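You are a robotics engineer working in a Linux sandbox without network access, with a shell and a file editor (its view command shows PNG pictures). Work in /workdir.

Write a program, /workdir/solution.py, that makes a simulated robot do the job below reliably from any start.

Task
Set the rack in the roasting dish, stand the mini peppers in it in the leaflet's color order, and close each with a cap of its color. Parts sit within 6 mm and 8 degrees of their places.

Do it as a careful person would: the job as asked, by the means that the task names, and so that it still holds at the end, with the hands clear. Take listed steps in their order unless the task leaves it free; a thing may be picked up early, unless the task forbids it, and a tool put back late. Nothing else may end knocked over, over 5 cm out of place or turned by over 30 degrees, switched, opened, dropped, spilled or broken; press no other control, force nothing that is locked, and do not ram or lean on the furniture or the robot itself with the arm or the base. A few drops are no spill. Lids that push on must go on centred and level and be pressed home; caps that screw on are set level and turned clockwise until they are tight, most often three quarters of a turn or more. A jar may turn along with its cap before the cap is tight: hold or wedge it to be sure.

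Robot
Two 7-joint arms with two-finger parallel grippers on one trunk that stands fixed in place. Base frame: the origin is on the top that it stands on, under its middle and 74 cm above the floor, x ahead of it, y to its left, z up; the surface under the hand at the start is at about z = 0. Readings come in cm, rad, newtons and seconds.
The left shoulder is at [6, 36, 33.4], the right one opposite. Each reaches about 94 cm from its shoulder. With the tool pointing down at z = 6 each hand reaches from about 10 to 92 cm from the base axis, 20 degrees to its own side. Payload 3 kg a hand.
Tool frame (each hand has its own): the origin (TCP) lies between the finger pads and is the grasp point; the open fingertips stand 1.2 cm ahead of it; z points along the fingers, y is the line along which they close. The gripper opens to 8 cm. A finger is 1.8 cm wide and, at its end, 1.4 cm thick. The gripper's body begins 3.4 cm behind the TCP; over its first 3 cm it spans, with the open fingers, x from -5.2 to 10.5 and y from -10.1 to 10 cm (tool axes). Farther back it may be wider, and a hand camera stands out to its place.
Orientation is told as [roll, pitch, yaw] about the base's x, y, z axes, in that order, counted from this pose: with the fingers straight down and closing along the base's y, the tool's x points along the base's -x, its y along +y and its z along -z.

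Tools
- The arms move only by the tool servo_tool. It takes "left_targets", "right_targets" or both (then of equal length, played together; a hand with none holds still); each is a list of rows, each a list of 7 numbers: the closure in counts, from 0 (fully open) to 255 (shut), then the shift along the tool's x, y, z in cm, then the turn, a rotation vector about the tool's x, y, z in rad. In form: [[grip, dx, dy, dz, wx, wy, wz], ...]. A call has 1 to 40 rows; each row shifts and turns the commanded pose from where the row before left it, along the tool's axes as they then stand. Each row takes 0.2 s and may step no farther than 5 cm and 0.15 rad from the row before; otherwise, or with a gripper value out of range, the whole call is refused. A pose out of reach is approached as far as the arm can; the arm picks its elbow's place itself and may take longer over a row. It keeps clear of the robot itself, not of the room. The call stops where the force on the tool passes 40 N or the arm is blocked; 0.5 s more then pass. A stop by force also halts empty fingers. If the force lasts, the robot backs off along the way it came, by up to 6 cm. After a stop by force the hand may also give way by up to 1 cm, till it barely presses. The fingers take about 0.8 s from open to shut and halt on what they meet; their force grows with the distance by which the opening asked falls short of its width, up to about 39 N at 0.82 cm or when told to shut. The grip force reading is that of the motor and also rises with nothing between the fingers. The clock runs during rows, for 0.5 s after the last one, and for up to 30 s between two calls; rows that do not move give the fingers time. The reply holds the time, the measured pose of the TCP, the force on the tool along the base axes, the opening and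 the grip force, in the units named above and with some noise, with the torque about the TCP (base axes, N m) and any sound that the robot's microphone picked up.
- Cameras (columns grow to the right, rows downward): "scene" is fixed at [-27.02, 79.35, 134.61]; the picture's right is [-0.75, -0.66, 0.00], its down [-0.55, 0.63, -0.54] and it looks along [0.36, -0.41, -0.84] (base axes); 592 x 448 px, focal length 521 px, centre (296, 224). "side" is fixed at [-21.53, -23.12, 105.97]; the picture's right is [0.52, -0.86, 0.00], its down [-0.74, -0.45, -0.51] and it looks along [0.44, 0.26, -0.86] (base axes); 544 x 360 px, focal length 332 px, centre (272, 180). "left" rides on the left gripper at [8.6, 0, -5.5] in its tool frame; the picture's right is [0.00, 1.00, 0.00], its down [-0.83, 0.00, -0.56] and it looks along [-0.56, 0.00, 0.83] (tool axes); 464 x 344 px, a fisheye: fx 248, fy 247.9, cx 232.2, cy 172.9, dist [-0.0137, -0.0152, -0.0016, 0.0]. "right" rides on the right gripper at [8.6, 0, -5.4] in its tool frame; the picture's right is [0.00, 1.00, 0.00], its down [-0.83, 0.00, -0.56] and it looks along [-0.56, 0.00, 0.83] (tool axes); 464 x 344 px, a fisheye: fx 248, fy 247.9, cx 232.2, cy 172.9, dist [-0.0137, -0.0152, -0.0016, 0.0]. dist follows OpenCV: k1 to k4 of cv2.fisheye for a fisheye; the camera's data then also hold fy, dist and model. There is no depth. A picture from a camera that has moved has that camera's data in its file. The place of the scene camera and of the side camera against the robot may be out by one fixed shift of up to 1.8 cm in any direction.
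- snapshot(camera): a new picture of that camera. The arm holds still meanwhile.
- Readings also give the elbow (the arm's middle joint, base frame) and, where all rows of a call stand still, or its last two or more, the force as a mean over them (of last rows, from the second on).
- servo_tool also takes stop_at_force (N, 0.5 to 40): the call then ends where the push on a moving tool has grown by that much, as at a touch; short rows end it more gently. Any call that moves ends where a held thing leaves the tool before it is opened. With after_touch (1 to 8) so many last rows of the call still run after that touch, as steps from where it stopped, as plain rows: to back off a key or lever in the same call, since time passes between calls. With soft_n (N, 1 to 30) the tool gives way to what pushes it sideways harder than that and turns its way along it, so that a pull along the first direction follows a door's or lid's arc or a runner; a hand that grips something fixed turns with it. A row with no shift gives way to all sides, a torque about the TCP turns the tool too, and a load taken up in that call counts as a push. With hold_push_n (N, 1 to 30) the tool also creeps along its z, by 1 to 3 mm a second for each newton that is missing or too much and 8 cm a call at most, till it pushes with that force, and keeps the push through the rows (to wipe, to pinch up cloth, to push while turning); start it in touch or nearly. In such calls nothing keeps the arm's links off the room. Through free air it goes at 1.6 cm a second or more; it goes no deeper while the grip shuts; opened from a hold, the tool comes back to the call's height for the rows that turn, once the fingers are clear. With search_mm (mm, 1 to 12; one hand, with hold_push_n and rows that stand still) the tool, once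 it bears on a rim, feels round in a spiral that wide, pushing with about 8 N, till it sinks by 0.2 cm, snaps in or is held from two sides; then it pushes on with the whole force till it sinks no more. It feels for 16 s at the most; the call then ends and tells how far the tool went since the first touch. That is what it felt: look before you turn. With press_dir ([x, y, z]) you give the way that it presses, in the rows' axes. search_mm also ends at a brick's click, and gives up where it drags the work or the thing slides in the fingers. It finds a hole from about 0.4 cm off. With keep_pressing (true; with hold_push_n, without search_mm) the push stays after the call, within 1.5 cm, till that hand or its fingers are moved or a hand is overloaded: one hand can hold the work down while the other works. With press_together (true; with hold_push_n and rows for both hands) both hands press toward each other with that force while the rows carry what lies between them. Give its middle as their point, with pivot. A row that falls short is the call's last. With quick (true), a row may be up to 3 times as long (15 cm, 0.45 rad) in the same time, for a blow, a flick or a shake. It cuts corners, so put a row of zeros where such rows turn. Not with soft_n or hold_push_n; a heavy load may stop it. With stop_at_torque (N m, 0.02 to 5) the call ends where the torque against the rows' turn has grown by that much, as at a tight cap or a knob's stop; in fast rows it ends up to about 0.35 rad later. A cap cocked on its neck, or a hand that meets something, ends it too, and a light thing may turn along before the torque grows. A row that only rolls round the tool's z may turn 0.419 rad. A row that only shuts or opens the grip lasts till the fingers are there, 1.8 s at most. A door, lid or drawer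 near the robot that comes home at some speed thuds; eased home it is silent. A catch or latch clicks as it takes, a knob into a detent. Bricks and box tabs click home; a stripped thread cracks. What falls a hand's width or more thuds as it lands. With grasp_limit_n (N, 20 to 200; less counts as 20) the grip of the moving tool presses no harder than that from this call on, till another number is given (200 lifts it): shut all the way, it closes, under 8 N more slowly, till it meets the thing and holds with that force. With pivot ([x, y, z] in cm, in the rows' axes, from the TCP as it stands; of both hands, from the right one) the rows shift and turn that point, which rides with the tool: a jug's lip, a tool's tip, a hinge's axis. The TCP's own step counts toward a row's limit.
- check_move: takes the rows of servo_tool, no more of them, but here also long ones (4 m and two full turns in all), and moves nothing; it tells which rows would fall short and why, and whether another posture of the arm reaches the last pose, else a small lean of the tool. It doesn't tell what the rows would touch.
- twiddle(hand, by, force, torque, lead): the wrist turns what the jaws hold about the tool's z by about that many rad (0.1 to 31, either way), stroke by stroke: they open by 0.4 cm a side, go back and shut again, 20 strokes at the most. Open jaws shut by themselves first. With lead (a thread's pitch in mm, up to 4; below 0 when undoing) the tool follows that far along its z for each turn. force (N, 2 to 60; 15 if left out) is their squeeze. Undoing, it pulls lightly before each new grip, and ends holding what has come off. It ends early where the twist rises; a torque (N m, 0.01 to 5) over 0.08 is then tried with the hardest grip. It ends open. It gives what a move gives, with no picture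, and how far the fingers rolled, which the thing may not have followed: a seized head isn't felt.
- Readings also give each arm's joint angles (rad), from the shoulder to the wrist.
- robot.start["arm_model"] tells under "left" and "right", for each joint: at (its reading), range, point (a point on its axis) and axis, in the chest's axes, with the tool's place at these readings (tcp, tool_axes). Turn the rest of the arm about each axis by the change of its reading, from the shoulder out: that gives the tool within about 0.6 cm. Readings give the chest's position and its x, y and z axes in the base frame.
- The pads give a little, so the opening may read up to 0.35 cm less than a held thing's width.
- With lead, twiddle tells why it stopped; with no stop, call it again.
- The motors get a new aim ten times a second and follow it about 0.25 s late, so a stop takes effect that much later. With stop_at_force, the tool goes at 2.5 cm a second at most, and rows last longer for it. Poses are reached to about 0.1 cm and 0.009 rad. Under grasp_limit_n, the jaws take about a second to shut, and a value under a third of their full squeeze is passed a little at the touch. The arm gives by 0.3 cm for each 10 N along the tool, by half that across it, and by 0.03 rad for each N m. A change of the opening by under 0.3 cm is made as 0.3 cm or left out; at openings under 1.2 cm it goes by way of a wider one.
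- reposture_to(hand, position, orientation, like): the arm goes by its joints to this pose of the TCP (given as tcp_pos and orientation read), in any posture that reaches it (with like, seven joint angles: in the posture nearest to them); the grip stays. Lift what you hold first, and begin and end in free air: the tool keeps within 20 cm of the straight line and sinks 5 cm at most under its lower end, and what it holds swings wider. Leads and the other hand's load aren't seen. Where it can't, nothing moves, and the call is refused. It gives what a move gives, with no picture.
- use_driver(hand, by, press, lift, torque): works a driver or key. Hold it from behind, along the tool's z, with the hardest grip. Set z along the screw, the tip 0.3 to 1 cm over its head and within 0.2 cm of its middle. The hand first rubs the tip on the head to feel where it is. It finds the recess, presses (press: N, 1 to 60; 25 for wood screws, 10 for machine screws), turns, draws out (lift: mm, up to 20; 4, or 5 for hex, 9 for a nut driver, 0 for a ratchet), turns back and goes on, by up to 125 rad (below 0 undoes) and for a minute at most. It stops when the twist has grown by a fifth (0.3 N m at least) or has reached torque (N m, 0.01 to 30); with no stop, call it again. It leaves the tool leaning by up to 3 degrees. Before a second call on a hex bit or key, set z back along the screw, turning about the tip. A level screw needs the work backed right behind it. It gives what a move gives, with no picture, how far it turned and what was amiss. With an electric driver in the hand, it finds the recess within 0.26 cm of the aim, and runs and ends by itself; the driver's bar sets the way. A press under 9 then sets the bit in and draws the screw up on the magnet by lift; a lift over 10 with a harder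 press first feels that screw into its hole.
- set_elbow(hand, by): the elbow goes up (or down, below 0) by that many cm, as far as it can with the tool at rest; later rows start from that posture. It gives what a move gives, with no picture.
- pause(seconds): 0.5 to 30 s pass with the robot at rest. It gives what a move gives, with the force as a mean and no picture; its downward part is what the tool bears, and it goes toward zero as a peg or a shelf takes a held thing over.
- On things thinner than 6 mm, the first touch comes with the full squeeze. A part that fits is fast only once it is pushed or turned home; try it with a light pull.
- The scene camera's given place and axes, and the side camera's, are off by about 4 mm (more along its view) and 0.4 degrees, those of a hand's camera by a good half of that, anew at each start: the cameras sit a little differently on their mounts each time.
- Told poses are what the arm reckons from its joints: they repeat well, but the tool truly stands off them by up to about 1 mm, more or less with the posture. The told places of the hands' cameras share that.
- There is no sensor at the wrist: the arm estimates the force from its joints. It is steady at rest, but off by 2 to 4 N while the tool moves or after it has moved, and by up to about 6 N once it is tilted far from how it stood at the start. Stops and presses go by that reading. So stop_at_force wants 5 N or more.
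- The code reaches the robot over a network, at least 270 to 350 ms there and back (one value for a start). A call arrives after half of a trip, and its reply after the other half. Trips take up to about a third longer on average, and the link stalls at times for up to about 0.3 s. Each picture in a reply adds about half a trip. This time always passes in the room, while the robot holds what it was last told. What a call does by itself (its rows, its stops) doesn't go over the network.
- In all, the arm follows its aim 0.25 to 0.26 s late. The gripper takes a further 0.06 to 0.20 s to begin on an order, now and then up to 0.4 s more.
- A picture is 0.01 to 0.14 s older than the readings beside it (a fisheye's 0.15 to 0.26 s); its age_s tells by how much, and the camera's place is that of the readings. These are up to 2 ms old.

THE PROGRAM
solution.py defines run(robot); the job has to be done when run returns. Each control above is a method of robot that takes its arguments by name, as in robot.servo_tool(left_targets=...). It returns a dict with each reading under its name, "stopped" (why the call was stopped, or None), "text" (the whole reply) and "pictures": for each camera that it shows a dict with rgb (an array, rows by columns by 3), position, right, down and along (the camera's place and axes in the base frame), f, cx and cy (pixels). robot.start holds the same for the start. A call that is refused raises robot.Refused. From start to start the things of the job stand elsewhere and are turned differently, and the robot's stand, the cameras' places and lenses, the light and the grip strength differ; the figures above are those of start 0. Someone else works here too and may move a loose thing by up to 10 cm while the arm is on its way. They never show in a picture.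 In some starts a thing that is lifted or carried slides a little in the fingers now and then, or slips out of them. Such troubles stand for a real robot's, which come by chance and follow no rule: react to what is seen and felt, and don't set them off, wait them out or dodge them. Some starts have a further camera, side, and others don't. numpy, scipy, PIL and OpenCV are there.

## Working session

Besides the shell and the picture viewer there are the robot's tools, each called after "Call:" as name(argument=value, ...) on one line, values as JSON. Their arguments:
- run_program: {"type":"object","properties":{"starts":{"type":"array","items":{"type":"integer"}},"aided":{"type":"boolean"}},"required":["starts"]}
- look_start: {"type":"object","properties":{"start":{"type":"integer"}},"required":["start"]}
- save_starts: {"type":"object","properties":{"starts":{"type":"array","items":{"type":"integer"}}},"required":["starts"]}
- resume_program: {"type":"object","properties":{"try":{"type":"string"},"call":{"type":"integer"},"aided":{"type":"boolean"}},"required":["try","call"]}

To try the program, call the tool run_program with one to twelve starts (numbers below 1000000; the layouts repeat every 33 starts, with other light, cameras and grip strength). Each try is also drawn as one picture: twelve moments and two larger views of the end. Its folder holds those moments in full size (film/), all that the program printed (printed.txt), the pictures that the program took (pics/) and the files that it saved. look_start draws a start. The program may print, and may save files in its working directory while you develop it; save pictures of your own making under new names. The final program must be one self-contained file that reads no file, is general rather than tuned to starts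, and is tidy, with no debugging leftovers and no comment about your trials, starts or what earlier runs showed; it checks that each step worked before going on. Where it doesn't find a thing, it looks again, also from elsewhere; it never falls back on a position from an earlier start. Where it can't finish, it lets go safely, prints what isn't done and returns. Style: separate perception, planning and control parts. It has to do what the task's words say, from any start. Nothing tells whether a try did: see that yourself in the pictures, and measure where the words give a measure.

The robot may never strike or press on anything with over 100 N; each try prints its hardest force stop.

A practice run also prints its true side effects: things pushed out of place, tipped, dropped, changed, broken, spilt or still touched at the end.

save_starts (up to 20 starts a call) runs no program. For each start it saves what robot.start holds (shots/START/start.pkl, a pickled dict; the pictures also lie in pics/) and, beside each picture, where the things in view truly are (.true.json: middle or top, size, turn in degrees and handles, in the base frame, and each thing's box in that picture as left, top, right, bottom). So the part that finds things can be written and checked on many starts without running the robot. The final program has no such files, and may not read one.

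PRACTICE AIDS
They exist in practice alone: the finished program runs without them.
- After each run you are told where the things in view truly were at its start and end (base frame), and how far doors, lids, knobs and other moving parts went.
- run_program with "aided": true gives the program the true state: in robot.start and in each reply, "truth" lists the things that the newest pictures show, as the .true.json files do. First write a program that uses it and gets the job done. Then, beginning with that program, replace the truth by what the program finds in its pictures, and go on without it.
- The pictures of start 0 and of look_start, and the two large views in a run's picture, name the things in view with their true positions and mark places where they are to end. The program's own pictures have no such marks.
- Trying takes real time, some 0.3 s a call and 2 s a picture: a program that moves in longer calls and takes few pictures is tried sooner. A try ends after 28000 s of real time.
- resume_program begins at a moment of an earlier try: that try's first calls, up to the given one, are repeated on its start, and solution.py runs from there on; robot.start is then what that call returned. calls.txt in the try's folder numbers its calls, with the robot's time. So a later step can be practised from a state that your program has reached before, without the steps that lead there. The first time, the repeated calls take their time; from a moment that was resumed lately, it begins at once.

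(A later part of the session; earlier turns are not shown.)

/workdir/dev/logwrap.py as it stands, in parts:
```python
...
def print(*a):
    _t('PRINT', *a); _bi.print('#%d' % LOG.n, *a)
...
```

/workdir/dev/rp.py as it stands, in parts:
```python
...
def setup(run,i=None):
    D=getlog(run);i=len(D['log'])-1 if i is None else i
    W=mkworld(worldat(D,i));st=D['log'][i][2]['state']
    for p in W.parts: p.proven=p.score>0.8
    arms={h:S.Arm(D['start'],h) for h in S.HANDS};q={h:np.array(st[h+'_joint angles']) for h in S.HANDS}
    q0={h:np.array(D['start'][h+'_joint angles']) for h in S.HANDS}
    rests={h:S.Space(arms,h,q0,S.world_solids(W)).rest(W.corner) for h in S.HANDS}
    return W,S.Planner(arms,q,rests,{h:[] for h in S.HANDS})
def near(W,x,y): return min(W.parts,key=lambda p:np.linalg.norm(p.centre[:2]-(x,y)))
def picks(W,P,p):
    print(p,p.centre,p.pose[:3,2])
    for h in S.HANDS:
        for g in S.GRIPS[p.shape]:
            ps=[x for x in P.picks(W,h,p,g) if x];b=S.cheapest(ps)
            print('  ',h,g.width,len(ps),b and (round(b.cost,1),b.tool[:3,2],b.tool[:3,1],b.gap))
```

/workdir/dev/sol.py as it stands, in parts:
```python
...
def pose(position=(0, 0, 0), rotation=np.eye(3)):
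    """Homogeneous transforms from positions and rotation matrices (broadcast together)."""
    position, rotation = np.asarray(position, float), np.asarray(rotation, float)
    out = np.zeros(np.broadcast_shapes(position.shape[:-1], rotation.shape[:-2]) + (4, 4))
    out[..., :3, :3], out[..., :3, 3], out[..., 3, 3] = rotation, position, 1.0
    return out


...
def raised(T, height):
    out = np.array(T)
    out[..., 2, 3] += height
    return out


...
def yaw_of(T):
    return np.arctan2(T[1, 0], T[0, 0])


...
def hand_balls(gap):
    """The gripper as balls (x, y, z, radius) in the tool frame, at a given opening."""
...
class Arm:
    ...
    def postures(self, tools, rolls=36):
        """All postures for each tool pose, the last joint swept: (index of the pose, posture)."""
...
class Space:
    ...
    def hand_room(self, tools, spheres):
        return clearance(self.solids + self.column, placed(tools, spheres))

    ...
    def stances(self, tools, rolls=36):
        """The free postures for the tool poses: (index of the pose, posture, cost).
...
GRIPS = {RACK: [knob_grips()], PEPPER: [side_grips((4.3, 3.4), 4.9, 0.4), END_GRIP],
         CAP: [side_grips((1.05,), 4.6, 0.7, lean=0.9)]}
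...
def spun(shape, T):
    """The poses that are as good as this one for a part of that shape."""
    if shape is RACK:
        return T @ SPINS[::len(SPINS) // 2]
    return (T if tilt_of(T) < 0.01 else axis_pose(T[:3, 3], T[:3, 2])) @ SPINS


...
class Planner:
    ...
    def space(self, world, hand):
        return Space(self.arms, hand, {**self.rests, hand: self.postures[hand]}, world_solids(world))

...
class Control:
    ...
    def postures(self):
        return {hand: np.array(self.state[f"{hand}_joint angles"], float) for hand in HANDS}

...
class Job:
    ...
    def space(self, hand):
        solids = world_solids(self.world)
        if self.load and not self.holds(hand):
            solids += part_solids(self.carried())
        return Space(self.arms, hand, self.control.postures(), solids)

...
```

```bash
cd /workdir && cat src/20_view.py; cat dev/rp.py dev/ed.py dev/tr.sh dev/judge.py; ls runs; ls dev
```

```text
# ----------------------------------------------------------------------------------------------
# Perception: pictures, edges and the fit of a pose to them
# ----------------------------------------------------------------------------------------------

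WARM, YELLOW, GREEN, DULL, HOLLOW, UNSURE = range(6)
LABELS = {"red": WARM, "orange": WARM, "yellow": YELLOW, "green": GREEN}


def ramp(value, low, high):
    return np.clip((value - low) / (high - low), 0.0, 1.0)


def colour_maps(u, v, value):
    """How surely each pixel is red or orange, yellow, green, or none of them.

    u is its share of red over green, v of green over blue. Glare pales a bright skin, while wood
    and stuffing are reddest in the shade; so the bounds go by the pixel's value and by the wood.
    """
    def by_value(*bounds):
        return np.interp(value, (60, 130, 200), bounds)

    wooden = (u > 0.08) & (u < 0.38) & (v > -0.05) & (v < 0.3) & (value > 35)
    wood = np.percentile(u[wooden], 90) if wooden.sum() > 2000 else 0.27
    margins = [np.minimum(u - by_value(0.17, 0.3, 0.55) * v - wood - by_value(0.13, 0.05, -0.06), u - 1.1 * v),
               np.minimum(v - 0.86 * u - by_value(0.12, 0.11, 0.06), u + 0.19 * v - 0.06),
               np.minimum(0.63 * v - u - by_value(0.09, 0.11, 0.13), 0.06 - u - 0.19 * v)]
    colours = [ramp(margin, -width, width) for margin, width in zip(margins, (0.06, 0.07, 0.07))]
    colours[YELLOW] *= 1 - cv2.dilate(colours[GREEN], np.ones((5, 5))) * (u < 0.12)
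    return np.stack(colours + [1 - np.max(colours, 0)]).astype(np.float32)


def finger_hulls(gap):
    """Convex pieces (tool frame) that cover what a hand's camera sees of its own gripper."""
    tip = np.vstack([grid((-1.05, 1.05), (-0.1, 1.6), (1.4,)), grid((-1.2, 1.2), (-0.1, 2.1), (-0.9,))])
    root = np.vstack([grid((-1.2, 1.2), (0.2, 2.1), (-0.6,)), grid((-1.3, 1.3), (1.0, 3.1), (-3.6,))])
    fingers = [(piece + (0, gap / 2, 0)) * (1, side, 1) for piece in (tip, root) for side in (1, -1)]
    return fingers + [grid((-2.3, 2.3), (y, y + 1.5), (-3.15, -6.0)) for y in np.arange(-10.5, 10, 1.5)]


class View:
    """A picture of a hand's fisheye camera, with the maps that things are looked for in.

    Its masks tell where it shows the gripper (blind), a carried part and other parts (crowded).
    """

    def __init__(self, picture, hand, tool, gap, mount, screens=()):
        axes = np.array([picture["right"], picture["down"], picture["along"]], float).T
        self.hand, self.tool, self.screens = hand, tool, list(screens)
        self.told = pose(picture["position"], Rotation.from_matrix(axes).as_matrix())
        self.frame = self.told @ mount
        self.focal = np.array([picture["f"], picture["fy"]], float)
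        self.centre = np.array([picture["cx"], picture["cy"]], float)
        self.lens = np.r_[np.asarray(picture["dist"], float)[::-1], 1.0]

        self.rgb = r, g, b = cv2.split(cv2.GaussianBlur(picture["rgb"].astype(np.float32), (0, 0), 0.7))
        value = np.maximum(np.maximum(r, g), b) + 6
        self.chroma = np.stack([r - g, g - b]) / value
        self.colours = colour_maps(*self.chroma, value)
        self.maps = {"bright": np.log(value), "light": np.log(g + 6), "pale": np.log(b + 6), "dark": -np.log(b + 6)}

        rows, columns = np.indices(value.shape)
        self.blind = (np.hypot(columns - self.centre[0], rows - self.centre[1]) > self.focal[0]).astype(np.uint8)
        self.carried, self.crowded = np.zeros_like(self.blind), np.zeros_like(self.blind)
        for hull in finger_hulls(gap):
            self.fill(self.blind, apply(tool, hull), 1)

    @property
    def eye(self):
        return self.frame[:3, 3]

    def faces(self, point):
        return dot(unit(point - self.eye), self.frame[:3, 2]) > 0.25

    def screened(self, points):
        """Whether one of the solids that the picture was told of hides each point."""
        rays = np.linspace(self.eye, points, 16)[1:-1]
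        return np.any([solid.distance(rays).min(0) < 1.0 for solid in self.screens], axis=0)

    def project(self, points):
        local = to_local(self.frame, points)
        across = np.linalg.norm(local[..., :2], axis=-1, keepdims=True) + 1e-9
        angle = np.arctan2(across, local[..., 2:])
        bent = angle * np.polyval(self.lens, np.minimum(angle, 1.3) ** 2)
        return local[..., :2] / across * bent * self.focal + self.centre

    def meet(self, pixels, height):
        """Where the rays of the pixels meet a level plane."""
        flat = (np.asarray(pixels, float) - self.centre) / self.focal
        bent = angle = np.linalg.norm(flat, axis=-1, keepdims=True) + 1e-9
        for _ in range(5):
            angle = bent / np.polyval(self.lens, angle ** 2)
        rays = np.concatenate([flat / bent * np.sin(angle), np.cos(angle)], -1) @ self.frame[:3, :3].T
        return self.eye + rays * (height - self.eye[2]) / np.minimum(rays[..., 2:], -1e-3)

    def fill(self, image, points, value):
        """Paint the convex outline of the points."""
        corners = cv2.convexHull(np.round(self.project(points) * 16).astype(np.int32))
        cv2.fillConvexPoly(image, corners, int(value), cv2.LINE_8, 4)


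def lookup(image, pixels, outside=0, order=0):
    return map_coordinates(image, (pixels[..., 1], pixels[..., 0]), order=order, cval=outside)


def falls(image, spots):
    """By how much the image falls at each spot of some search lines."""
    return -8.0 * gaussian_filter1d(lookup(image, spots, order=1), 1.6, axis=-1, order=1, mode="nearest")


def edge_offsets(fall, steps):
    """For each search line: where its nearest strong fall is, and how clear that is."""
    best = np.argmax((np.minimum(fall, 0.3 + 0.3 * fall) * np.exp(-(steps / steps[-1]) ** 2))[:, 1:-1], -1) + 1
    rows = np.arange(len(best))
    for _ in range(3):
        best = np.clip(best + np.sign(fall[rows, best + 1] - fall[rows, best - 1]).astype(int)
                       * (np.maximum(fall[rows, best + 1], fall[rows, best - 1]) > fall[rows, best]), 1, len(steps) - 2)
    before, peak, after = (fall[rows, best + shift] for shift in (-1, 0, 1))
    between = np.clip(0.5 * (before - after) / np.minimum(before - 2 * peak + after, -1e-6), -1, 1)
    return steps[best] + between * (steps[1] - steps[0]), ramp(peak, 0.04, 0.25)


@dataclass
class Edges:
    """Points of a model, and how far (cm, along normal) a picture's edges lie from them."""
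    view: View
    points: np.ndarray
    normals: np.ndarray
    offsets: np.ndarray
    weights: np.ndarray

    def levers(self, origin):
        return np.c_[self.normals, np.cross(self.points - origin, self.normals)]


def find_edges(view, points, normals, reach, signal):
    """Search across a contour. normals point out of it and across the line of sight."""
    pixels = view.project(points)
    per_cm = (view.project(points + 0.1 * normals) - pixels) / 0.1
    scale = np.linalg.norm(per_cm, axis=-1)
    half = int(2 * (reach * np.median(scale) + 3))
    steps = np.arange(-half, half + 1) / 2
    offsets, weights = edge_offsets(signal(pixels[:, None] + steps[:, None] * unit(per_cm)[:, None]), steps)
    return Edges(view, points, normals, offsets / scale, weights / (0.15 ** 2 + (1.5 / scale) ** 2))


def least_squares(rows, offsets, weights, stiffness, pull, reach):
    """The step that best explains the offsets, discounting outliers, against a spring."""
    step = np.zeros(rows.shape[1])
    for width in (2.0, 1.0, 0.6, 0.4):
        trust = weights / (1 + ((offsets - rows @ step) / (width * reach)) ** 2) ** 2
        step = np.linalg.solve(rows.T * trust @ rows + stiffness, rows.T @ (trust * offsets) + stiffness @ pull)
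    return step


def difference(T, start):
    """The change that nudged() needs to take the start to the pose."""
    return np.r_[T[:3, 3] - start[:3, 3], Rotation.from_matrix(T[:3, :3] @ start[:3, :3].T).as_rotvec()]


def springs(shift, spin, axes=np.eye(3)):
    """A stiffness that lets a pose move by about so much along and about the given axes."""
    both = np.kron(np.eye(2), axes)
    return both @ np.diag(1 / np.r_[shift, spin] ** 2) @ both.T


def fit_pose(T, gather, anchor, stiffness, reaches):
    """Move a pose onto the edges that gather(pose, reach) finds; springs tie it to anchor(pose)."""
    for reach in reaches:
        found = gather(T, reach)
        if not found:
            break
        T = nudged(T, least_squares(np.vstack([e.levers(T[:3, 3]) for e in found]),
                                    np.concatenate([e.offsets for e in found]),
                                    np.concatenate([e.weights for e in found]),
                                    stiffness, difference(anchor(T), T), reach))
    return T


"""helpers to replay planning on a logged world"""
import sys,time;sys.path.insert(0,'/workdir/dev')
from ov import *
np.set_printoptions(precision=2,suppress=True,linewidth=200)
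def setup(run,i=None):
    D=getlog(run);i=len(D['log'])-1 if i is None else i
    W=mkworld(worldat(D,i));st=D['log'][i][2]['state']
    for p in W.parts: p.proven=p.score>0.8
    arms={h:S.Arm(D['start'],h) for h in S.HANDS};q={h:np.array(st[h+'_joint angles']) for h in S.HANDS}
    q0={h:np.array(D['start'][h+'_joint angles']) for h in S.HANDS}
    rests={h:S.Space(arms,h,q0,S.world_solids(W)).rest(W.corner) for h in S.HANDS}
    return W,S.Planner(arms,q,rests,{h:[] for h in S.HANDS})
def near(W,x,y): return min(W.parts,key=lambda p:np.linalg.norm(p.centre[:2]-(x,y)))
def picks(W,P,p):
    print(p,p.centre,p.pose[:3,2])
    for h in S.HANDS:
        for g in S.GRIPS[p.shape]:
            ps=[x for x in P.picks(W,h,p,g) if x];b=S.cheapest(ps)
            print('  ',h,g.width,len(ps),b and (round(b.cost,1),b.tool[:3,2],b.tool[:3,1],b.gap))
def sub(f,a,b,n=1):
    f='/workdir/'+f;s=open(f).read(); assert s.count(a)>=1,(f,a); open(f,'w').write(s.replace(a,b) if n==0 else s.replace(a,b,n))
def between(f,a,b,new):
    """replace from the start of a up to (not including) b"""
    f='/workdir/'+f;s=open(f).read();i=s.index(a);j=s.index(b,i) if b else len(s);open(f,'w').write(s[:i]+new+s[j:])
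#!/bin/bash
# tr.sh RUN from to [width]
awk -F'[# ]' -v a=$2 -v b=$3 '/^#/{on=($2>=a && $2<=b)} on' /workdir/runs/$1/trace.txt | sed -E 's/ dish\[[^]]*\]//; s/ rack\[[^]]*\]//; s/ t[0-9]+ c[0-9]+ +/ /; s/, /,/g; s/take_in -> //' | cut -c1-${4:-190}
"""errors at the end of aided runs, from the truth in the last pictures"""
import sys;sys.path.insert(0,'/workdir/dev')
from ov import *
np.set_printoptions(precision=2,suppress=True,linewidth=200)
def judge(run):
    D=getlog(run);T=None
    for t,h,r in D['log'][::-1][:4]:
        if r.get('truth') and (T is None or len(r['truth'])>len(T)): T=r['truth']
    if not T: return print(run,'no truth')
    d=worldat(D,len(D['log']));g=lambda n:[t for t in T if n in t['name']]
    def P(t,ref):
        y=np.radians(t['yaw']);e=(S.yaw_of(ref)-y+np.pi/2)%np.pi-np.pi/2
        return S.flat_pose(*t['centre'][:2],y+np.clip(e,-0.0087,0.0087))
    dish,rack=P(g('dish')[0],d['dish']),P(g('rack')[0],d['rack'])
    def miss(F,ts): return np.array([np.linalg.norm(S.to_local(F,t['centre'])[:2]-S.HOLES,axis=1).min() for t in ts])
    pe,ca=g('mini'),g('cap');rel=np.array([min(np.linalg.norm(np.subtract(c['centre'],p['centre'])[:2]) for p in pe) for c in ca])
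    f=lambda a:'%.2f/%.2f'%(np.median(a),a.max()) if len(a) else '-'
    print(run,'rack',S.to_local(dish,rack[:3,3])[:2],'%.1f'%np.degrees(S.yaw_of(np.linalg.inv(dish)@rack)),'| n',len(pe),len(ca),'pepper/rack',f(miss(rack,pe)),'/dish',f(miss(dish,pe)),'| cap/pepper',f(rel[rel<3]),'/rack',f(miss(rack,ca)),'/dish',f(miss(dish,ca)),
      'z',sorted({t['centre'][2] for t in pe+ca}),'tilt',max(t['tilt'] for t in pe+ca),'dish err',S.to_local(dish,d['dish'][:3,3])[:2])
if __name__=='__main__':
    for r in sys.argv[1:]: judge(r.replace('runs/',''))
003_start6
004_start6
005_start6
006_start6
007_start17
007_start4
008_start0
008_start1
008_start12
008_start19
008_start23
008_start28
008_start31
008_start9
009_start0
010_start0
011_start0
012_start0
013_start0
013_start1
014_start17
014_start28
014_start4
014_start6
base.py
build.py
cam.py
colstat.py
data.py
e1.py
e2.py
e3.py
e4.py
e5.py
ed.py
evalone.py
evalparts.py
fitrule.py
fitshape.py
judge.py
kin.py
labels.py
lint.py
logwrap.py
maps.py
mlp.py
mont.py
mounts.pkl
ov.py
parts.pkl
rp.py
scatter.py
showlog.py
sol.py
summ.py
t1.py
t2.py
tr.sh
wire.py
worlds.pkl
```

```bash
cd /workdir && cat runs/014_start17/printed.txt | cut -c1-200 | uniq -c | head -20; grep -n "left the tool" runs/014_start17/calls.txt runs/014_start17/trace.txt | head; cat dev/logwrap.py dev/ov.py
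```

```text
      1 #110 Trying again: the yellow pepper slipped out of the fingers.
      1 #123 Trying again: the yellow pepper slipped out of the fingers.
      1 #211 Trying again: the orange pepper could not be set down there.
     12 #234 Trying again: no pepper can be brought to its place.
      1 #235 Not done: a red pepper is not in its place; a orange cap is not in its place; a green cap is not in its place; a yellow cap is not in its place; a red cap is not in its place; a red cap is not in
      1 cpu 48 pics 64 t 471.4
runs/014_start17/trace.txt:142:#108 t207 c25    servo right [19.85, -35.94, 12.25] gap 4.09 F [1.6, -2.0, -1.8]   STOP stopped in row 5 (right hand): the held thing left the tool; the commanded pose is now the measured one
runs/014_start17/trace.txt:160:#121 t233 c27    servo right [32.35, -12.5, 14.63] gap 3.25 F [-1.2, 1.1, -1.0]   STOP stopped in row 6 (right hand): the held thing left the tool; the commanded pose is now the measured one
import pickle as _pk, time as _tm, traceback as _tb, builtins as _bi
_run = run
_OUT = []
def _t(*a):
    _OUT.append('#%d t%.0f c%.0f ' % (LOG.n, LOG.state['t'], _tm.process_time() - _T0) + ' '.join(str(x) for x in a))
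def print(*a):
    _t('PRINT', *a); _bi.print('#%d' % LOG.n, *a)
def _r(x, n=1): return np.round(np.asarray(x, float), n).tolist()
def _p(p): return '%s c%s tilt%.0f s%.2f v%d' % (p, _r(p.centre, 2), np.degrees(tilt_of(p.pose)), p.score, len(p.views)) + ('' if p.proven else ' UNPROVEN')
def _stop(s): return '%s tcp%s z%s cost%.1f' % (s.hand, _r(s.tool[:3, 3]), _r(s.tool[:3, 2], 2), s.cost)
class _Logged:
    def __init__(s, r):
        s._r = r; s.start = r.start; s.Refused = r.Refused; s.log = []; s.state = r.start; s.n = 0; s.worlds = {}
    def __getattr__(s, name):
        def call(**kw):
            s.n += 1
            try: rep = getattr(s._r, name)(**kw)
            except s.Refused as e:
                _t('REFUSED', name, kw.get('hand'), _r(kw.get('position', 0)), _r(kw.get('like', 0), 2), e); raise
            if 'left_tcp_pos' in rep: s.state = rep
            h = kw.get('hand') or kw.get('camera') or ('left' if 'left_targets' in kw else 'right')
            if name != 'snapshot':
                _t('  ', name[:5], h, _r(rep[h + '_tcp_pos'], 2), 'gap', rep[h + '_finger_gap'], 'F', _r(rep[h + '_ft_force']),
                   {k: v for k, v in kw.items() if k not in ('left_targets', 'right_targets', 'hand', 'position', 'orientation', 'like')} or '',
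                   'dq%s' % _r(np.array(rep[h + '_joint angles']) - kw['like'], 1) if 'like' in kw and np.abs(np.array(rep[h + '_joint angles']) - kw['like']).max() > 0.15 else '',
                   'STOP ' + rep['stopped'][:150] if rep.get('stopped') else '')
            extra = [l for l in rep['text'].split('\n') if not l.startswith(('left', 'right', 'chest', 't:', 'head', 'taken', 'stopped', 'stops so far'))]
            if extra: _t('TEXT', extra)
            if name == 'snapshot':
                rep['state'] = {k: v for k, v in s.state.items() if k not in ('pictures', 'truth', 'text', 'arm_model')}
                s.log.append(('#%d' % s.n, kw['camera'], rep))
            return rep
        return call
def _wrap(cls, name, before=None, after=None):
    f = getattr(cls, name)
    def g(self, *a, **k):
        m = before and before(self, *a, **k)
        if m is not None: _t(name, m)
        out = f(self, *a, **k)
        if after:
            m = after(self, out, *a, **k)
            if m is not None: _t(name, '->', m)
        return out
    setattr(cls, name, g)
def _dump(job):
    w = job.world
    return dict(corner=w.corner, leaflet=w.leaflet, order=w.order, dish=w.dish, rack=w.rack, boards=list(w.boards), mounts=dict(job.mounts),
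                parts=[(p.shape.name, p.colour, p.pose, p.score, len(p.views)) for p in w.parts],
                load=job.load and (job.load.part.shape.name, job.load.part.colour, job.carried().pose, job.load.part.score))
def _after_look(job, view, *a, **k):
    LOG.worlds[len(LOG.log) - 1] = _dump(job); w = job.world
    m = 'pic%d %dP %dC dish%s' % (len(LOG.log) - 1, sum(p.shape is PEPPER for p in w.parts), sum(p.shape is CAP for p in w.parts), _r([*w.dish[:2, 3], np.degrees(yaw_of(w.dish))], 2))
    if w.rack is not None: m += ' rack%s' % _r([*w.rack[:3, 3], np.degrees(yaw_of(w.rack))], 2)
    if job.load: m += ' LOAD ' + _p(job.carried()) + ' intool%s' % _r(job.load.in_tool[:3, 3], 2)
    return m
_wrap(Job, 'take_in', after=_after_look)
_wrap(Job, 'clear_up', before=lambda j: str(j.world.doubts) + _after_look(j, None) if j.world.doubts else None)
_wrap(Job, 'survey', after=lambda j, o: '\n   '.join([str(j.world.order)] + [_p(p) for p in j.world.parts]))
_wrap(Job, 'take', before=lambda j, t, *a: _p(t.part) + ' | ' + _stop(t.pick) + ' | ' + _stop(t.place))
_wrap(Job, 'release', before=lambda j, *a: _p(j.carried()))
_wrap(Job, 'plan_place', after=lambda j, o, *a: _stop(o) if o else 'None')
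_wrap(Job, 'search', before=lambda j, *a: '')
_wrap(Planner, 'next_move', after=lambda j, o, *a: o and '%s hole %s cost %.1f' % (o.transfer.part, o.hole, o.transfer.cost))
_wrap(Job, 'stand_back', before=lambda j: '\n   '.join([''] + [_p(p) for p in j.world.parts]))
def run(robot):
    global LOG, _T0
    LOG = _Logged(robot); _T0 = _tm.process_time()
    try: _run(LOG)
    except Exception: print(_tb.format_exc()[-1200:])
    finally:
        _pk.dump(dict(start=robot.start, log=LOG.log, worlds=LOG.worlds), open('log.pkl', 'wb')); open('trace.txt', 'w').write('\n'.join(_OUT) + '\n')
        _bi.print('cpu %.0f' % (_tm.process_time() - _T0), 'pics', len(LOG.log), 't', LOG.state['t'])
"""ov.py RUN cols scale idx... : pictures with the believed world drawn in"""
import sys,pickle,numpy as np,cv2
sys.path.insert(0,'/workdir/dev')
import data; from data import S,dots,bright; from mont import mont
SH={'pepper':S.PEPPER,'cap':S.CAP,'rack':S.RACK}
_c={}
def getlog(run):
    if run not in _c: _c[run]=pickle.load(open(f'/workdir/runs/{run}/log.pkl','rb'))
    return _c[run]
def mkworld(d):
    W=S.World(corner=d['corner'],leaflet=d['leaflet'],order=d['order'],dish=d['dish'],rack=d['rack'],boards=list(d['boards']))
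    W.parts=[S.Part(SH[s],c,T,[],sc) for s,c,T,sc,n in d['parts']]
    return W
def worldat(D,i):
    ks=[k for k in D['worlds'] if k<=i]; return D['worlds'][max(ks) if ks else min(D['worlds'])]
def mkview(D,i):
    t,h,r=D['log'][i];st=r['state'];d=worldat(D,i)
    v=S.View(r['pictures'][h],h,data.tool_of(st,h),st[h+'_finger_gap'],d['mounts'][h]);v.bgr=data.bgr(r['pictures'][h]);v.tag=t;v.state=st
    return v
COL={'red':(255,0,255),'orange':(0,200,255),'yellow':(255,255,255),'green':(255,255,0)}
def draw(W,v,load=None,sc=2):
    im=cv2.resize(bright(v.bgr),None,fx=sc,fy=sc,interpolation=cv2.INTER_CUBIC)
    if W.dish is not None: dots(im,v.project(S.DISH_EDGES.at(W.dish)[0]),(255,0,0),sc)
    if W.rack is not None: dots(im,v.project(S.RACK_EDGES.at(W.rack)[0]),(0,255,0),sc)
    for p in W.parts+([load] if load else []):
        if p.shape is S.RACK: dots(im,v.project(S.RACK_EDGES.at(p.pose)[0]),(0,255,0),sc);continue
        if S.dot(S.unit(p.centre-v.eye),v.frame[:3,2])<0.3: continue
        for pts,l in S.pieces(W,p,v.eye): dots(im,v.project(S.contour(v,pts,24)[0]),COL[p.colour],sc,0.8)
        u=v.project(p.centre)*sc;cv2.putText(im,'%s%.2f'%(p.shape.name[0],p.score),(int(u[0])-18,int(u[1])),0,0.42,(255,255,255),1,cv2.LINE_AA)
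    return im
def show(run,idx,cols,scale,out='/workdir/view/a.png'):
    D=getlog(run);ims=[]
    for i in idx:
        d=worldat(D,i);W=mkworld(d);l=d['load']
        ims.append(draw(W,mkview(D,i),l and S.Part(SH[l[0]],l[1],l[2],[],l[3])))
    mont(ims,cols,out,scale/2,[f'{i} {D["log"][i][0]} {D["log"][i][1]}' for i in idx])
if __name__=='__main__': show(sys.argv[1],[int(a) for a in sys.argv[4:]],int(sys.argv[2]),float(sys.argv[3]))
```

```bash
cd /workdir && dev/tr.sh 014_start17 102 140 170
```

```text
#102 pic33 8P 8C
#103 repos right [19.88,-35.9,14.52] gap 7.35 F [2.4,-1.4,-0.8]   
#104 pic34 8P 8C
#104 take yellow pepper c[19.69,-35.98,3.94] tilt3 s0.99 v3 | right tcp[19.9,-36.0,5.6] z[-0.73,0.05,-0.68] cost2.5 | right tcp[21.8,16.0,5.0] z[-0.76,0.05,-0.64] cost2.7
#105 servo right [19.94,-36.06,11.64] gap 7.35 F [3.1,-2.8,-1.1]   
#106 servo right [19.88,-35.93,5.61] gap 7.35 F [1.4,-1.4,-0.7] {'stop_at_force': 8.0}  
#107 servo right [19.88,-35.93,5.62] gap 4.84 F [1.5,-1.3,-0.7] {'grasp_limit_n': 20}  
#108 servo right [19.85,-35.94,12.25] gap 4.09 F [1.6,-2.0,-1.8]   STOP stopped in row 5 (right hand): the held thing left the tool; the commanded pose is now the measure
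#108 plan_place -> right tcp[21.8,16.0,5.0] z[-0.76,0.05,-0.64] cost2.7
#109 repos right [26.87,-28.11,14.85] gap 0.0 F [0.7,-1.5,-1.0]   
#110 servo right [26.87,-28.11,14.85] gap 8.0 F [0.6,-1.5,-1.1]   
#110 PRINT Trying again: the yellow pepper slipped out of the fingers.
#110 search 
#111 repos right [27.85,-27.46,25.81] gap 8.0 F [0.2,0.5,-0.2]   
#112 pic35 8P 8C
#113 repos right [31.68,-40.5,27.7] gap 8.0 F [-0.3,-0.4,0.0]   
#114 pic36 8P 8C
#114 next_move -> yellow pepper hole 5 cost 2.1
#115 repos right [32.35,-12.53,14.73] gap 8.0 F [-0.2,0.1,-0.5]   
#116 servo right [32.34,-12.52,14.72] gap 7.3 F [-0.4,1.2,0.0]   
#117 pic37 8P 8C
#117 take yellow pepper c[32.4,-12.48,3.96] tilt2 s0.98 v3 | right tcp[32.4,-12.5,5.8] z[0.02,0.01,-1.0] cost0.2 | right tcp[21.5,16.0,5.1] z[0.0,0.0,-1.0] cost1.0
#118 servo right [32.34,-12.5,11.8] gap 7.3 F [-0.9,1.7,0.1]   
#119 servo right [32.38,-12.46,5.66] gap 7.3 F [-0.2,-0.1,-0.4] {'stop_at_force': 8.0}  
#120 servo right [32.37,-12.47,5.67] gap 4.8 F [-0.3,0.0,-0.2] {'grasp_limit_n': 20}  
#121 servo right [32.35,-12.5,14.63] gap 3.25 F [-1.2,1.1,-1.0]   STOP stopped in row 6 (right hand): the held thing left the tool; the commanded pose is now the measured
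#121 plan_place -> right tcp[21.5,16.1,5.0] z[0.0,-0.0,-1.0] cost1.0
#122 repos right [21.55,16.13,13.98] gap 0.0 F [-0.5,0.5,-0.9]   
#123 servo right [21.54,16.03,13.96] gap 7.97 F [-0.4,0.8,-1.0]   
#123 PRINT Trying again: the yellow pepper slipped out of the fingers.
#123 search 
#124 repos right [42.0,-40.86,43.44] gap 7.97 F [-1.2,0.8,-0.6]   
#125 repos left [22.63,15.13,25.75] gap 2.96 F [-0.2,0.0,1.1]   
#126 pic38 7P 8C
#127 repos left [21.05,19.01,25.79] gap 2.96 F [0.3,-2.0,0.9]   
#128 pic39 7P 8C
#129 repos left [27.16,18.88,25.81] gap 2.96 F [-1.9,-1.2,1.6]   
#130 pic40 7P 8C
#131 repos left [39.15,17.01,25.8] gap 2.96 F [-3.2,-0.2,0.9]   
#132 pic41 8P 8C
#133 repos left [41.88,61.11,43.42] gap 2.96 F [-1.0,-3.3,0.5]   
#134 repos right [23.06,-8.97,25.78] gap 7.97 F [0.6,-0.4,-1.2]   
#135 pic42 8P 8C
#135 next_move -> yellow pepper hole 5 cost 2.1
#136 repos right [33.14,-13.1,14.66] gap 7.97 F [-0.5,-0.3,-0.2]   
#137 servo right [33.13,-13.09,14.67] gap 7.28 F [-0.5,-0.5,-0.4]   
#138 pic43 8P 8C
#138 take yellow pepper c[33.19,-13.03,3.93] tilt2 s0.94 v3 | right tcp[33.2,-13.1,5.7] z[0.01,0.03,-1.0] cost0.2 | right tcp[21.7,15.8,5.1] z[0.0,0.0,-1.0] cost1.1
#139 servo right [33.19,-13.11,11.76] gap 7.28 F [0.3,0.6,-1.4]   
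#140 servo right [33.16,-13.11,5.65] gap 7.28 F [-1.2,1.0,0.4] {'stop_at_force': 8.0}  
```

```bash
cd /workdir && dev/tr.sh 014_start17 186 236 200 | cut -c1-200 | awk 'NR<=62'
```

```text
#186 servo left [31.41,22.64,5.43] gap 6.01 F [0.4,0.0,2.4]   
#187 servo left [31.42,22.62,14.43] gap 6.01 F [-1.3,-2.4,0.7]   
#188 pic53 8P 8C
#188 next_move -> green pepper hole 1 cost 1.5
#189 repos left [18.75,-10.04,14.76] gap 6.01 F [-1.4,-1.2,-1.0]   
#190 servo left [18.78,-10.0,14.75] gap 7.32 F [-0.9,-1.1,-0.6]   
#191 pic54 8P 8C
#191 take green pepper c[18.7,-9.99,3.93] tilt1 s0.98 v3 | left tcp[18.7,-10.0,5.7] z[-0.05,0.16,-0.99] cost0.7 | left tcp[30.3,15.4,5.1] z[-0.14,0.1,-0.98] cost0.5
#192 servo left [18.77,-9.98,11.73] gap 7.32 F [-1.3,-1.5,2.6]   
#193 servo left [18.84,-9.95,5.75] gap 7.32 F [-0.7,-0.5,1.6] {'stop_at_force': 8.0}  
#194 servo left [18.84,-9.96,5.73] gap 4.84 F [-0.9,-0.6,1.7] {'grasp_limit_n': 20}  
#195 servo left [18.85,-9.98,14.71] gap 4.83 F [-0.7,-1.4,-1.3]   
#195 plan_place -> left tcp[30.2,15.4,5.1] z[-0.16,0.06,-0.98] cost0.5
#196 repos left [30.23,15.49,14.1] gap 4.83 F [-0.7,1.2,0.6]   
#197 pic55 7P 8C LOAD green pepper c[30.22,15.45,12.28] tilt2 s0.99 v1 intool[0.88,0.01,4.64]
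#197 plan_place -> left tcp[30.3,15.3,5.1] z[-0.19,0.05,-0.98] cost0.4
#198 servo left [30.29,15.23,12.05] gap 4.83 F [-2.0,0.5,1.5]   
#199 servo left [30.26,15.29,5.17] gap 4.83 F [-2.1,0.2,0.2] {'stop_at_force': 8.0}  STOP stopped in row 18 (left hand): the force on the tool changed by as much as was asked; the commanded pose now l
#199 release green pepper c[30.2,15.23,3.35] tilt0 s0.99 v1
#200 servo left [30.26,15.29,5.17] gap 6.03 F [-2.0,0.2,1.3]   
#201 servo left [30.31,15.32,14.12] gap 6.03 F [-1.2,-0.5,0.4]   
#202 pic56 8P 8C
#202 next_move -> orange pepper hole 0 cost 4.5
#203 repos left [27.46,-16.05,12.86] gap 6.03 F [-2.3,-0.7,-0.3]   
#204 servo left [27.48,-16.04,12.87] gap 7.33 F [-2.3,-1.4,2.1]   
#205 pic57 8P 8C
#205 take orange pepper c[29.09,-16.57,3.75] tilt83 s0.99 v3 | left tcp[27.5,-16.2,4.2] z[0.66,-0.16,-0.73] cost1.8 | left tcp[29.8,7.1,5.0] z[-0.42,0.49,-0.77] cost1.6
#206 servo left [27.44,-16.27,10.25] gap 7.33 F [-1.4,-0.4,1.7]   
#207 servo left [27.45,-16.03,4.08] gap 7.33 F [-1.8,-2.9,2.4] {'stop_at_force': 8.0}  
#208 servo left [27.45,-16.03,4.1] gap 4.86 F [-1.8,-3.0,2.5] {'grasp_limit_n': 20}  
#209 servo left [27.46,-16.01,13.11] gap 4.85 F [0.1,-1.5,-2.5]   
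#209 plan_place -> left tcp[29.7,7.2,5.1] z[-0.42,0.49,-0.77] cost1.5
#210 repos left [29.68,7.19,14.05] gap 4.85 F [0.4,-1.6,1.3]   
#211 pic58 7P 8C LOAD orange pepper c[28.98,7.81,12.01] tilt13 s0.98 v1 intool[2.91,0.05,3.9]
#211 plan_place -> None
#211 PRINT Trying again: the orange pepper could not be set down there.
#211 plan_place -> left tcp[33.3,-14.5,5.7] z[-0.7,0.39,-0.6] cost2.7
#211 plan_place -> left tcp[33.3,-14.5,5.7] z[-0.7,0.39,-0.6] cost2.7
#212 repos left [33.27,-14.48,14.62] gap 4.85 F [-0.9,1.8,0.9]   
#213 pic59 7P 8C LOAD orange pepper c[32.01,-13.96,12.87] tilt1 s0.99 v1 intool[2.9,0.07,3.9]
#213 plan_place -> left tcp[33.2,-14.5,5.7] z[-0.69,0.38,-0.61] cost1.9
#214 servo left [33.2,-14.53,12.71] gap 4.85 F [-0.6,-1.4,2.2]   
#215 servo left [33.22,-14.56,5.89] gap 4.86 F [-1.1,1.1,7.6] {'stop_at_force': 8.0}  
#215 release orange pepper c[31.99,-14.04,4.12] tilt0 s0.99 v1
#216 servo left [33.22,-14.57,5.89] gap 6.05 F [-0.5,-0.2,1.3]   
#217 servo left [33.3,-14.62,14.64] gap 6.05 F [-2.3,-1.2,-1.0]   
#218 pic60 8P 8C
#218 next_move -> orange pepper hole 0 cost 1.8
#219 repos left [40.38,5.72,51.49] gap 6.05 F [-1.5,-2.4,0.1]   
#220 repos left [42.03,61.0,43.4] gap 6.05 F [-1.3,-2.8,1.1]   
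#221 repos right [31.78,-14.01,14.82] gap 6.03 F [1.0,-2.2,-0.4]   
#222 servo right [31.8,-14.02,14.83] gap 7.33 F [0.9,-1.9,-0.4]   
#223 pic61 8P 8C
#223 take orange pepper c[31.61,-13.84,3.98] tilt0 s0.99 v2 | right tcp[31.7,-13.8,5.8] z[-0.18,0.0,-0.98] cost0.3 | right tcp[29.7,7.2,5.1] z[-0.14,0.1,-0.98] cost0.8
#224 servo right [31.66,-13.84,11.81] gap 7.33 F [1.6,-1.2,0.3]   
#225 servo right [31.76,-13.8,5.79] gap 7.33 F [0.1,-1.5,0.1] {'stop_at_force': 8.0}  
#226 servo right [31.76,-13.81,5.79] gap 4.83 F [1.1,-0.7,-0.9] {'grasp_limit_n': 20}  
#227 servo right [31.71,-13.88,14.83] gap 4.82 F [-0.3,-0.8,-1.0]   
#227 plan_place -> right tcp[29.8,7.2,5.1] z[-0.16,0.06,-0.99] cost0.8
#228 repos right [29.78,7.27,14.08] gap 4.82 F [0.2,-2.3,-0.7]   
#229 pic62 7P 8C LOAD orange pepper c[29.77,7.31,12.22] tilt0 s0.94 v1 intool[-0.77,-0.0,4.69]
#229 plan_place -> right tcp[29.8,7.3,5.2] z[-0.13,0.1,-0.99] cost0.5
```

```bash
cd /workdir && grep -h "LOAD" runs/014_start17/trace.txt runs/014_start4/trace.txt | sed -E 's/ dish\[[^]]*\]//; s/ rack\[[^]]*\]//; s/ t[0-9]+ c[0-9]+ +/ /; s/take_in -> //' | cut -c1-140; dev/tr.sh 014_start17 140 152 170
```

```text
#41 pic15 8P 8C LOAD steel rack c[23.07, 60.34, 11.34] tilt0 s0.85 v0 UNPROVEN intool[-1.37, 0.05, 4.23]
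#43 pic16 8P 8C LOAD steel rack c[26.21, 19.6, 11.83] tilt0 s0.86 v0 UNPROVEN intool[-1.35, 0.06, 4.21]
#45 pic17 8P 8C LOAD steel rack c[26.25, 19.63, 11.84] tilt0 s0.86 v0 UNPROVEN intool[-1.35, 0.06, 4.21]
#78 pic28 7P 8C LOAD orange pepper c[22.74, 32.05, 12.28] tilt2 s0.97 v1 intool[1.45, 0.01, 4.56]
#94 pic31 7P 8C LOAD green pepper c[21.97, 24.12, 12.1] tilt2 s0.99 v1 intool[2.2, 0.01, 4.28]
#144 pic44 7P 8C LOAD yellow pepper c[21.59, 15.85, 12.25] tilt2 s0.98 v1 intool[-0.01, 0.01, 4.71]
#160 pic47 7P 8C LOAD red pepper c[31.31, 31.98, 12.3] tilt7 s0.94 v1 intool[1.75, 0.0, 4.36]
#162 pic48 7P 8C LOAD red pepper c[31.34, 31.44, 12.33] tilt2 s0.99 v1 intool[1.73, -0.01, 4.31]
#181 pic51 7P 8C LOAD yellow pepper c[30.23, 23.15, 12.12] tilt8 s0.97 v1 intool[2.87, 0.01, 3.85]
#183 pic52 7P 8C LOAD yellow pepper c[30.75, 23.49, 12.14] tilt1 s0.97 v1 intool[2.91, 0.02, 3.99]
#197 pic55 7P 8C LOAD green pepper c[30.22, 15.45, 12.28] tilt2 s0.99 v1 intool[0.88, 0.01, 4.64]
#211 pic58 7P 8C LOAD orange pepper c[28.98, 7.81, 12.01] tilt13 s0.98 v1 intool[2.91, 0.05, 3.9]
#213 pic59 7P 8C LOAD orange pepper c[32.01, -13.96, 12.87] tilt1 s0.99 v1 intool[2.9, 0.07, 3.9]
#229 pic62 7P 8C LOAD orange pepper c[29.77, 7.31, 12.22] tilt0 s0.94 v1 intool[-0.77, -0.0, 4.69]
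#42 pic15 9P 8C LOAD steel rack c[28.11, 65.24, 11.37] tilt0 s0.83 v0 UNPROVEN intool[-1.51, 0.03, 4.04]
#44 pic16 9P 8C LOAD steel rack c[33.03, 24.68, 11.76] tilt0 s0.86 v0 UNPROVEN intool[-1.52, 0.01, 4.07]
#46 pic17 9P 8C LOAD steel rack c[33.05, 24.72, 11.78] tilt0 s0.86 v0 UNPROVEN intool[-1.52, 0.01, 4.07]
#61 pic20 8P 8C LOAD orange pepper c[28.6, 36.72, 11.79] tilt2 s0.91 v1 intool[-2.57, 0.0, 4.42]
#75 pic23 8P 8C LOAD green pepper c[28.66, 28.6, 12.19] tilt0 s0.94 v1 intool[-2.21, 0.0, 4.3]
#140 servo right [33.16,-13.11,5.65] gap 7.28 F [-1.2,1.0,0.4] {'stop_at_force': 8.0}  
#141 servo right [33.17,-13.12,5.67] gap 4.8 F [-1.0,1.1,0.4] {'grasp_limit_n': 20}  
#142 servo right [33.19,-13.07,14.67] gap 4.8 F [0.5,0.4,-2.2]   
#142 plan_place -> right tcp[21.7,15.8,5.0] z[-0.0,0.01,-1.0] cost1.1
#143 repos right [21.7,15.79,14.06] gap 4.8 F [0.0,0.2,-1.5]   
#144 pic44 7P 8C LOAD yellow pepper c[21.59,15.85,12.25] tilt2 s0.98 v1 intool[-0.01,0.01,4.71]
#144 plan_place -> right tcp[21.8,15.8,5.1] z[-0.04,0.02,-1.0] cost0.7
#145 servo right [21.83,15.78,12.0] gap 4.8 F [-0.3,0.6,-1.1]   
#146 servo right [21.68,15.9,5.07] gap 4.8 F [-0.3,-0.9,-1.1] {'stop_at_force': 8.0}  
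#146 release yellow pepper c[21.5,15.98,3.27] tilt0 s0.98 v1
#147 servo right [21.69,15.91,5.03] gap 6.0 F [-0.6,-0.3,1.3]   
#148 servo right [21.64,15.89,14.02] gap 6.0 F [0.5,0.9,-0.6]   
#149 pic45 8P 8C
#149 next_move -> red pepper hole 3 cost 3.8
#150 repos right [29.12,-6.58,21.58] gap 6.0 F [2.3,-0.4,-0.7]   
#151 repos right [39.57,-31.38,11.83] gap 6.0 F [1.2,-2.1,0.1]   
#152 servo right [39.58,-31.36,11.83] gap 7.3 F [1.3,-2.1,0.1]   
```

```bash
cd /workdir && grep -h "LOAD" runs/014_start6/trace.txt runs/013_start0/trace.txt runs/013_start1/trace.txt | sed -E 's/ dish\[[^]]*\]//; s/ rack\[[^]]*\]//; s/ t[0-9]+ c[0-9]+ +/ /; s/take_in -> //' | awk '{for(i=1;i<=NF;i++) if ($i ~ /^s0\./ && substr($i,2)+0<0.84) print}' | cut -c1-140; dev/tr.sh 014_start17 159 164 170
```

```text
#42 pic16 9P 8C LOAD steel rack c[31.73, 18.92, 11.86] tilt0 s0.83 v0 UNPROVEN intool[-0.68, 0.05, 4.29]
#44 pic17 9P 8C LOAD steel rack c[31.76, 18.98, 11.82] tilt0 s0.83 v0 UNPROVEN intool[-0.68, 0.05, 4.29]
#229 pic56 8P 8C LOAD green pepper c[35.96, 14.95, 12.29] tilt0 s0.35 v1 intool[-0.01, 0.01, 4.69]
#234 pic57 8P 8C LOAD green pepper c[36.05, 14.87, 11.56] tilt13 s0.69 v1 intool[0.61, 0.02, 5.35]
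#236 pic58 8P 8C LOAD green pepper c[36.08, 15.03, 11.76] tilt1 s0.64 v1 intool[0.79, -0.01, 5.84]
#369 pic85 9P 7C LOAD orange cap c[36.06, 6.9, 15.49] tilt1 s0.82 v1 intool[-0.05, 0.02, 1.62]
#282 pic75 10P 7C LOAD yellow cap c[35.48, 22.66, 15.43] tilt1 s0.83 v1 intool[-0.31, 0.0, 1.75]
#298 pic78 11P 7C LOAD red cap c[26.39, 6.61, 15.42] tilt1 s0.72 v1 intool[0.04, 0.02, 1.92]
#42 pic16 9P 8C LOAD steel rack c[27.68, 56.93, 11.41] tilt0 s0.83 v0 intool[-0.82, -0.06, 4.37]
#282 pic69 10P 7C LOAD red cap c[26.97, 5.18, 15.46] tilt2 s0.79 v1 intool[-0.1, -0.01, 1.73]
#284 pic70 10P 7C LOAD red cap c[26.99, 5.12, 15.61] tilt2 s0.78 v1 intool[-0.19, -0.02, 1.63]
#286 pic71 10P 7C LOAD red cap c[26.99, 5.13, 15.45] tilt1 s0.76 v1 intool[-0.25, -0.03, 1.67]
#159 repos right [31.28,31.0,14.08] gap 4.83 F [-0.7,-0.4,-1.8]   
#160 pic47 7P 8C LOAD red pepper c[31.31,31.98,12.3] tilt7 s0.94 v1 intool[1.75,0.0,4.36]
#160 plan_place -> right tcp[32.1,30.6,5.0] z[-0.39,0.44,-0.81] cost2.0
#161 repos right [32.06,30.56,13.92] gap 4.83 F [0.0,-0.9,-2.6]   
#162 pic48 7P 8C LOAD red pepper c[31.34,31.44,12.33] tilt2 s0.99 v1 intool[1.73,-0.01,4.31]
#162 plan_place -> right tcp[32.0,30.5,4.9] z[-0.37,0.45,-0.81] cost1.7
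#163 servo right [31.98,30.57,11.88] gap 4.83 F [0.0,-0.9,-0.8]   
#164 servo right [31.98,30.5,4.99] gap 4.83 F [-0.6,-1.0,3.6] {'stop_at_force': 8.0}  
#164 release red pepper c[31.32,31.39,3.38] tilt0 s0.99 v1
```

```bash
cd /workdir && export OMP_NUM_THREADS=1 && cat > dev/e6.py <<'E'
from rp import *
W,P=setup('014_start28');p=near(W,20.7,-40.1);picks(W,P,p)
print([(h,b[:2,3],np.degrees(S.yaw_of(b))) for h,b in W.boards], W.corner)
for q in W.parts: print(q,q.centre,q.pose[:3,2])
for h in S.HANDS:
  sp=P.space(W,h)
  for g in S.GRIPS[S.PEPPER]:
    tools=(S.spun(p.shape,p.pose)[:,None]@g.tools).reshape(-1,4,4)
    keep=np.flatnonzero((tools[:,2,2]<-0.3)&(np.abs(tools[:,2,1])<0.35))
    sph=S.hand_balls(g.width+1.4)
    room=np.min([sp.hand_room(S.raised(tools[keep],l),sph) for l in S.LEVELS],0)
    k=keep[room>0.1];i,q,s=sp.stances(tools[k],24)
    print(h,g.width,len(keep),'hand free',len(k),'best room',room.max(),'stance',len(set(i)))
    for j in k[:12]: print('    ',tools[j,:3,2],tools[j,:3,0],(k[i]==j).sum(),len(sp.arm.postures(tools[j:j+1])[0]))
E
cd dev && python3 e6.py
```

```text
red pepper [ 20.68 -40.12   2.49] [-0.18 -0.98 -0.05]
   left 4.9 0 None
   left 5.6 0 None
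   right 4.9 0 None
   right 5.6 0 None
[((16.4, 8.95), array([ 24.05, -17.57]), np.float64(-90.02571897079679)), ((15.85, 8.0), array([42.85, 63.1 ]), np.float64(-89.67131536718472))] [ 67.96 -52.88]
red pepper [ 20.68 -40.12   2.49] [-0.18 -0.98 -0.05]
yellow cap [40.98 50.85  2.19] [-0.1  -0.03  0.99]
green cap [39.   59.72  2.12] [-0.02 -0.02  1.  ]
yellow cap [47.75 77.68  2.33] [-0.21 -0.02  0.98]
red cap [37.71 72.31  2.11] [-0.01  0.01  1.  ]
orange cap [46.92 67.49  2.11] [-0.05 -0.01  1.  ]
green cap [38.23 80.69  1.55] [-0.05  0.42  0.9 ]
red cap [47.66 58.66  2.17] [-0.04 -0.01  1.  ]
orange cap [52.18 50.78  1.68] [0.48 0.02 0.87]
yellow pepper [ 6.2  99.9   2.53] [0.18 0.98 0.06]
yellow pepper [-2.83 90.55  2.49] [-0.92  0.38  0.09]
orange pepper [21.28 35.18  3.31] [-0. -0.  1.]
green pepper [21.25 27.23  3.31] [ 0. -0.  1.]
yellow pepper [21.01 19.14  3.31] [0. 0. 1.]
red pepper [30.03 35.23  3.3 ] [ 0. -0.  1.]
green pepper [29.62 19.28  3.31] [-0. -0.  1.]
orange pepper [29.8  11.27  3.3 ] [-0.  0.  1.]
yellow pepper [29.86 27.12  3.3 ] [-0. -0.  1.]
left 4.9 168 hand free 0 best room -2.9482377366285073 stance 0
left 5.6 18 hand free 2 best room 0.5148058013657154 stance 0
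     [-0.48  0.14 -0.86] [ 0.86 -0.13 -0.5 ] 0 0
     [-0.24  0.1  -0.96] [ 0.95 -0.16 -0.26] 0 0
right 4.9 168 hand free 0 best room -2.9482377366285073 stance 0
right 5.6 18 hand free 2 best room 0.5148058013657154 stance 0
     [-0.48  0.14 -0.86] [ 0.86 -0.13 -0.5 ] 0 4
     [-0.24  0.1  -0.96] [ 0.95 -0.16 -0.26] 0 17
```

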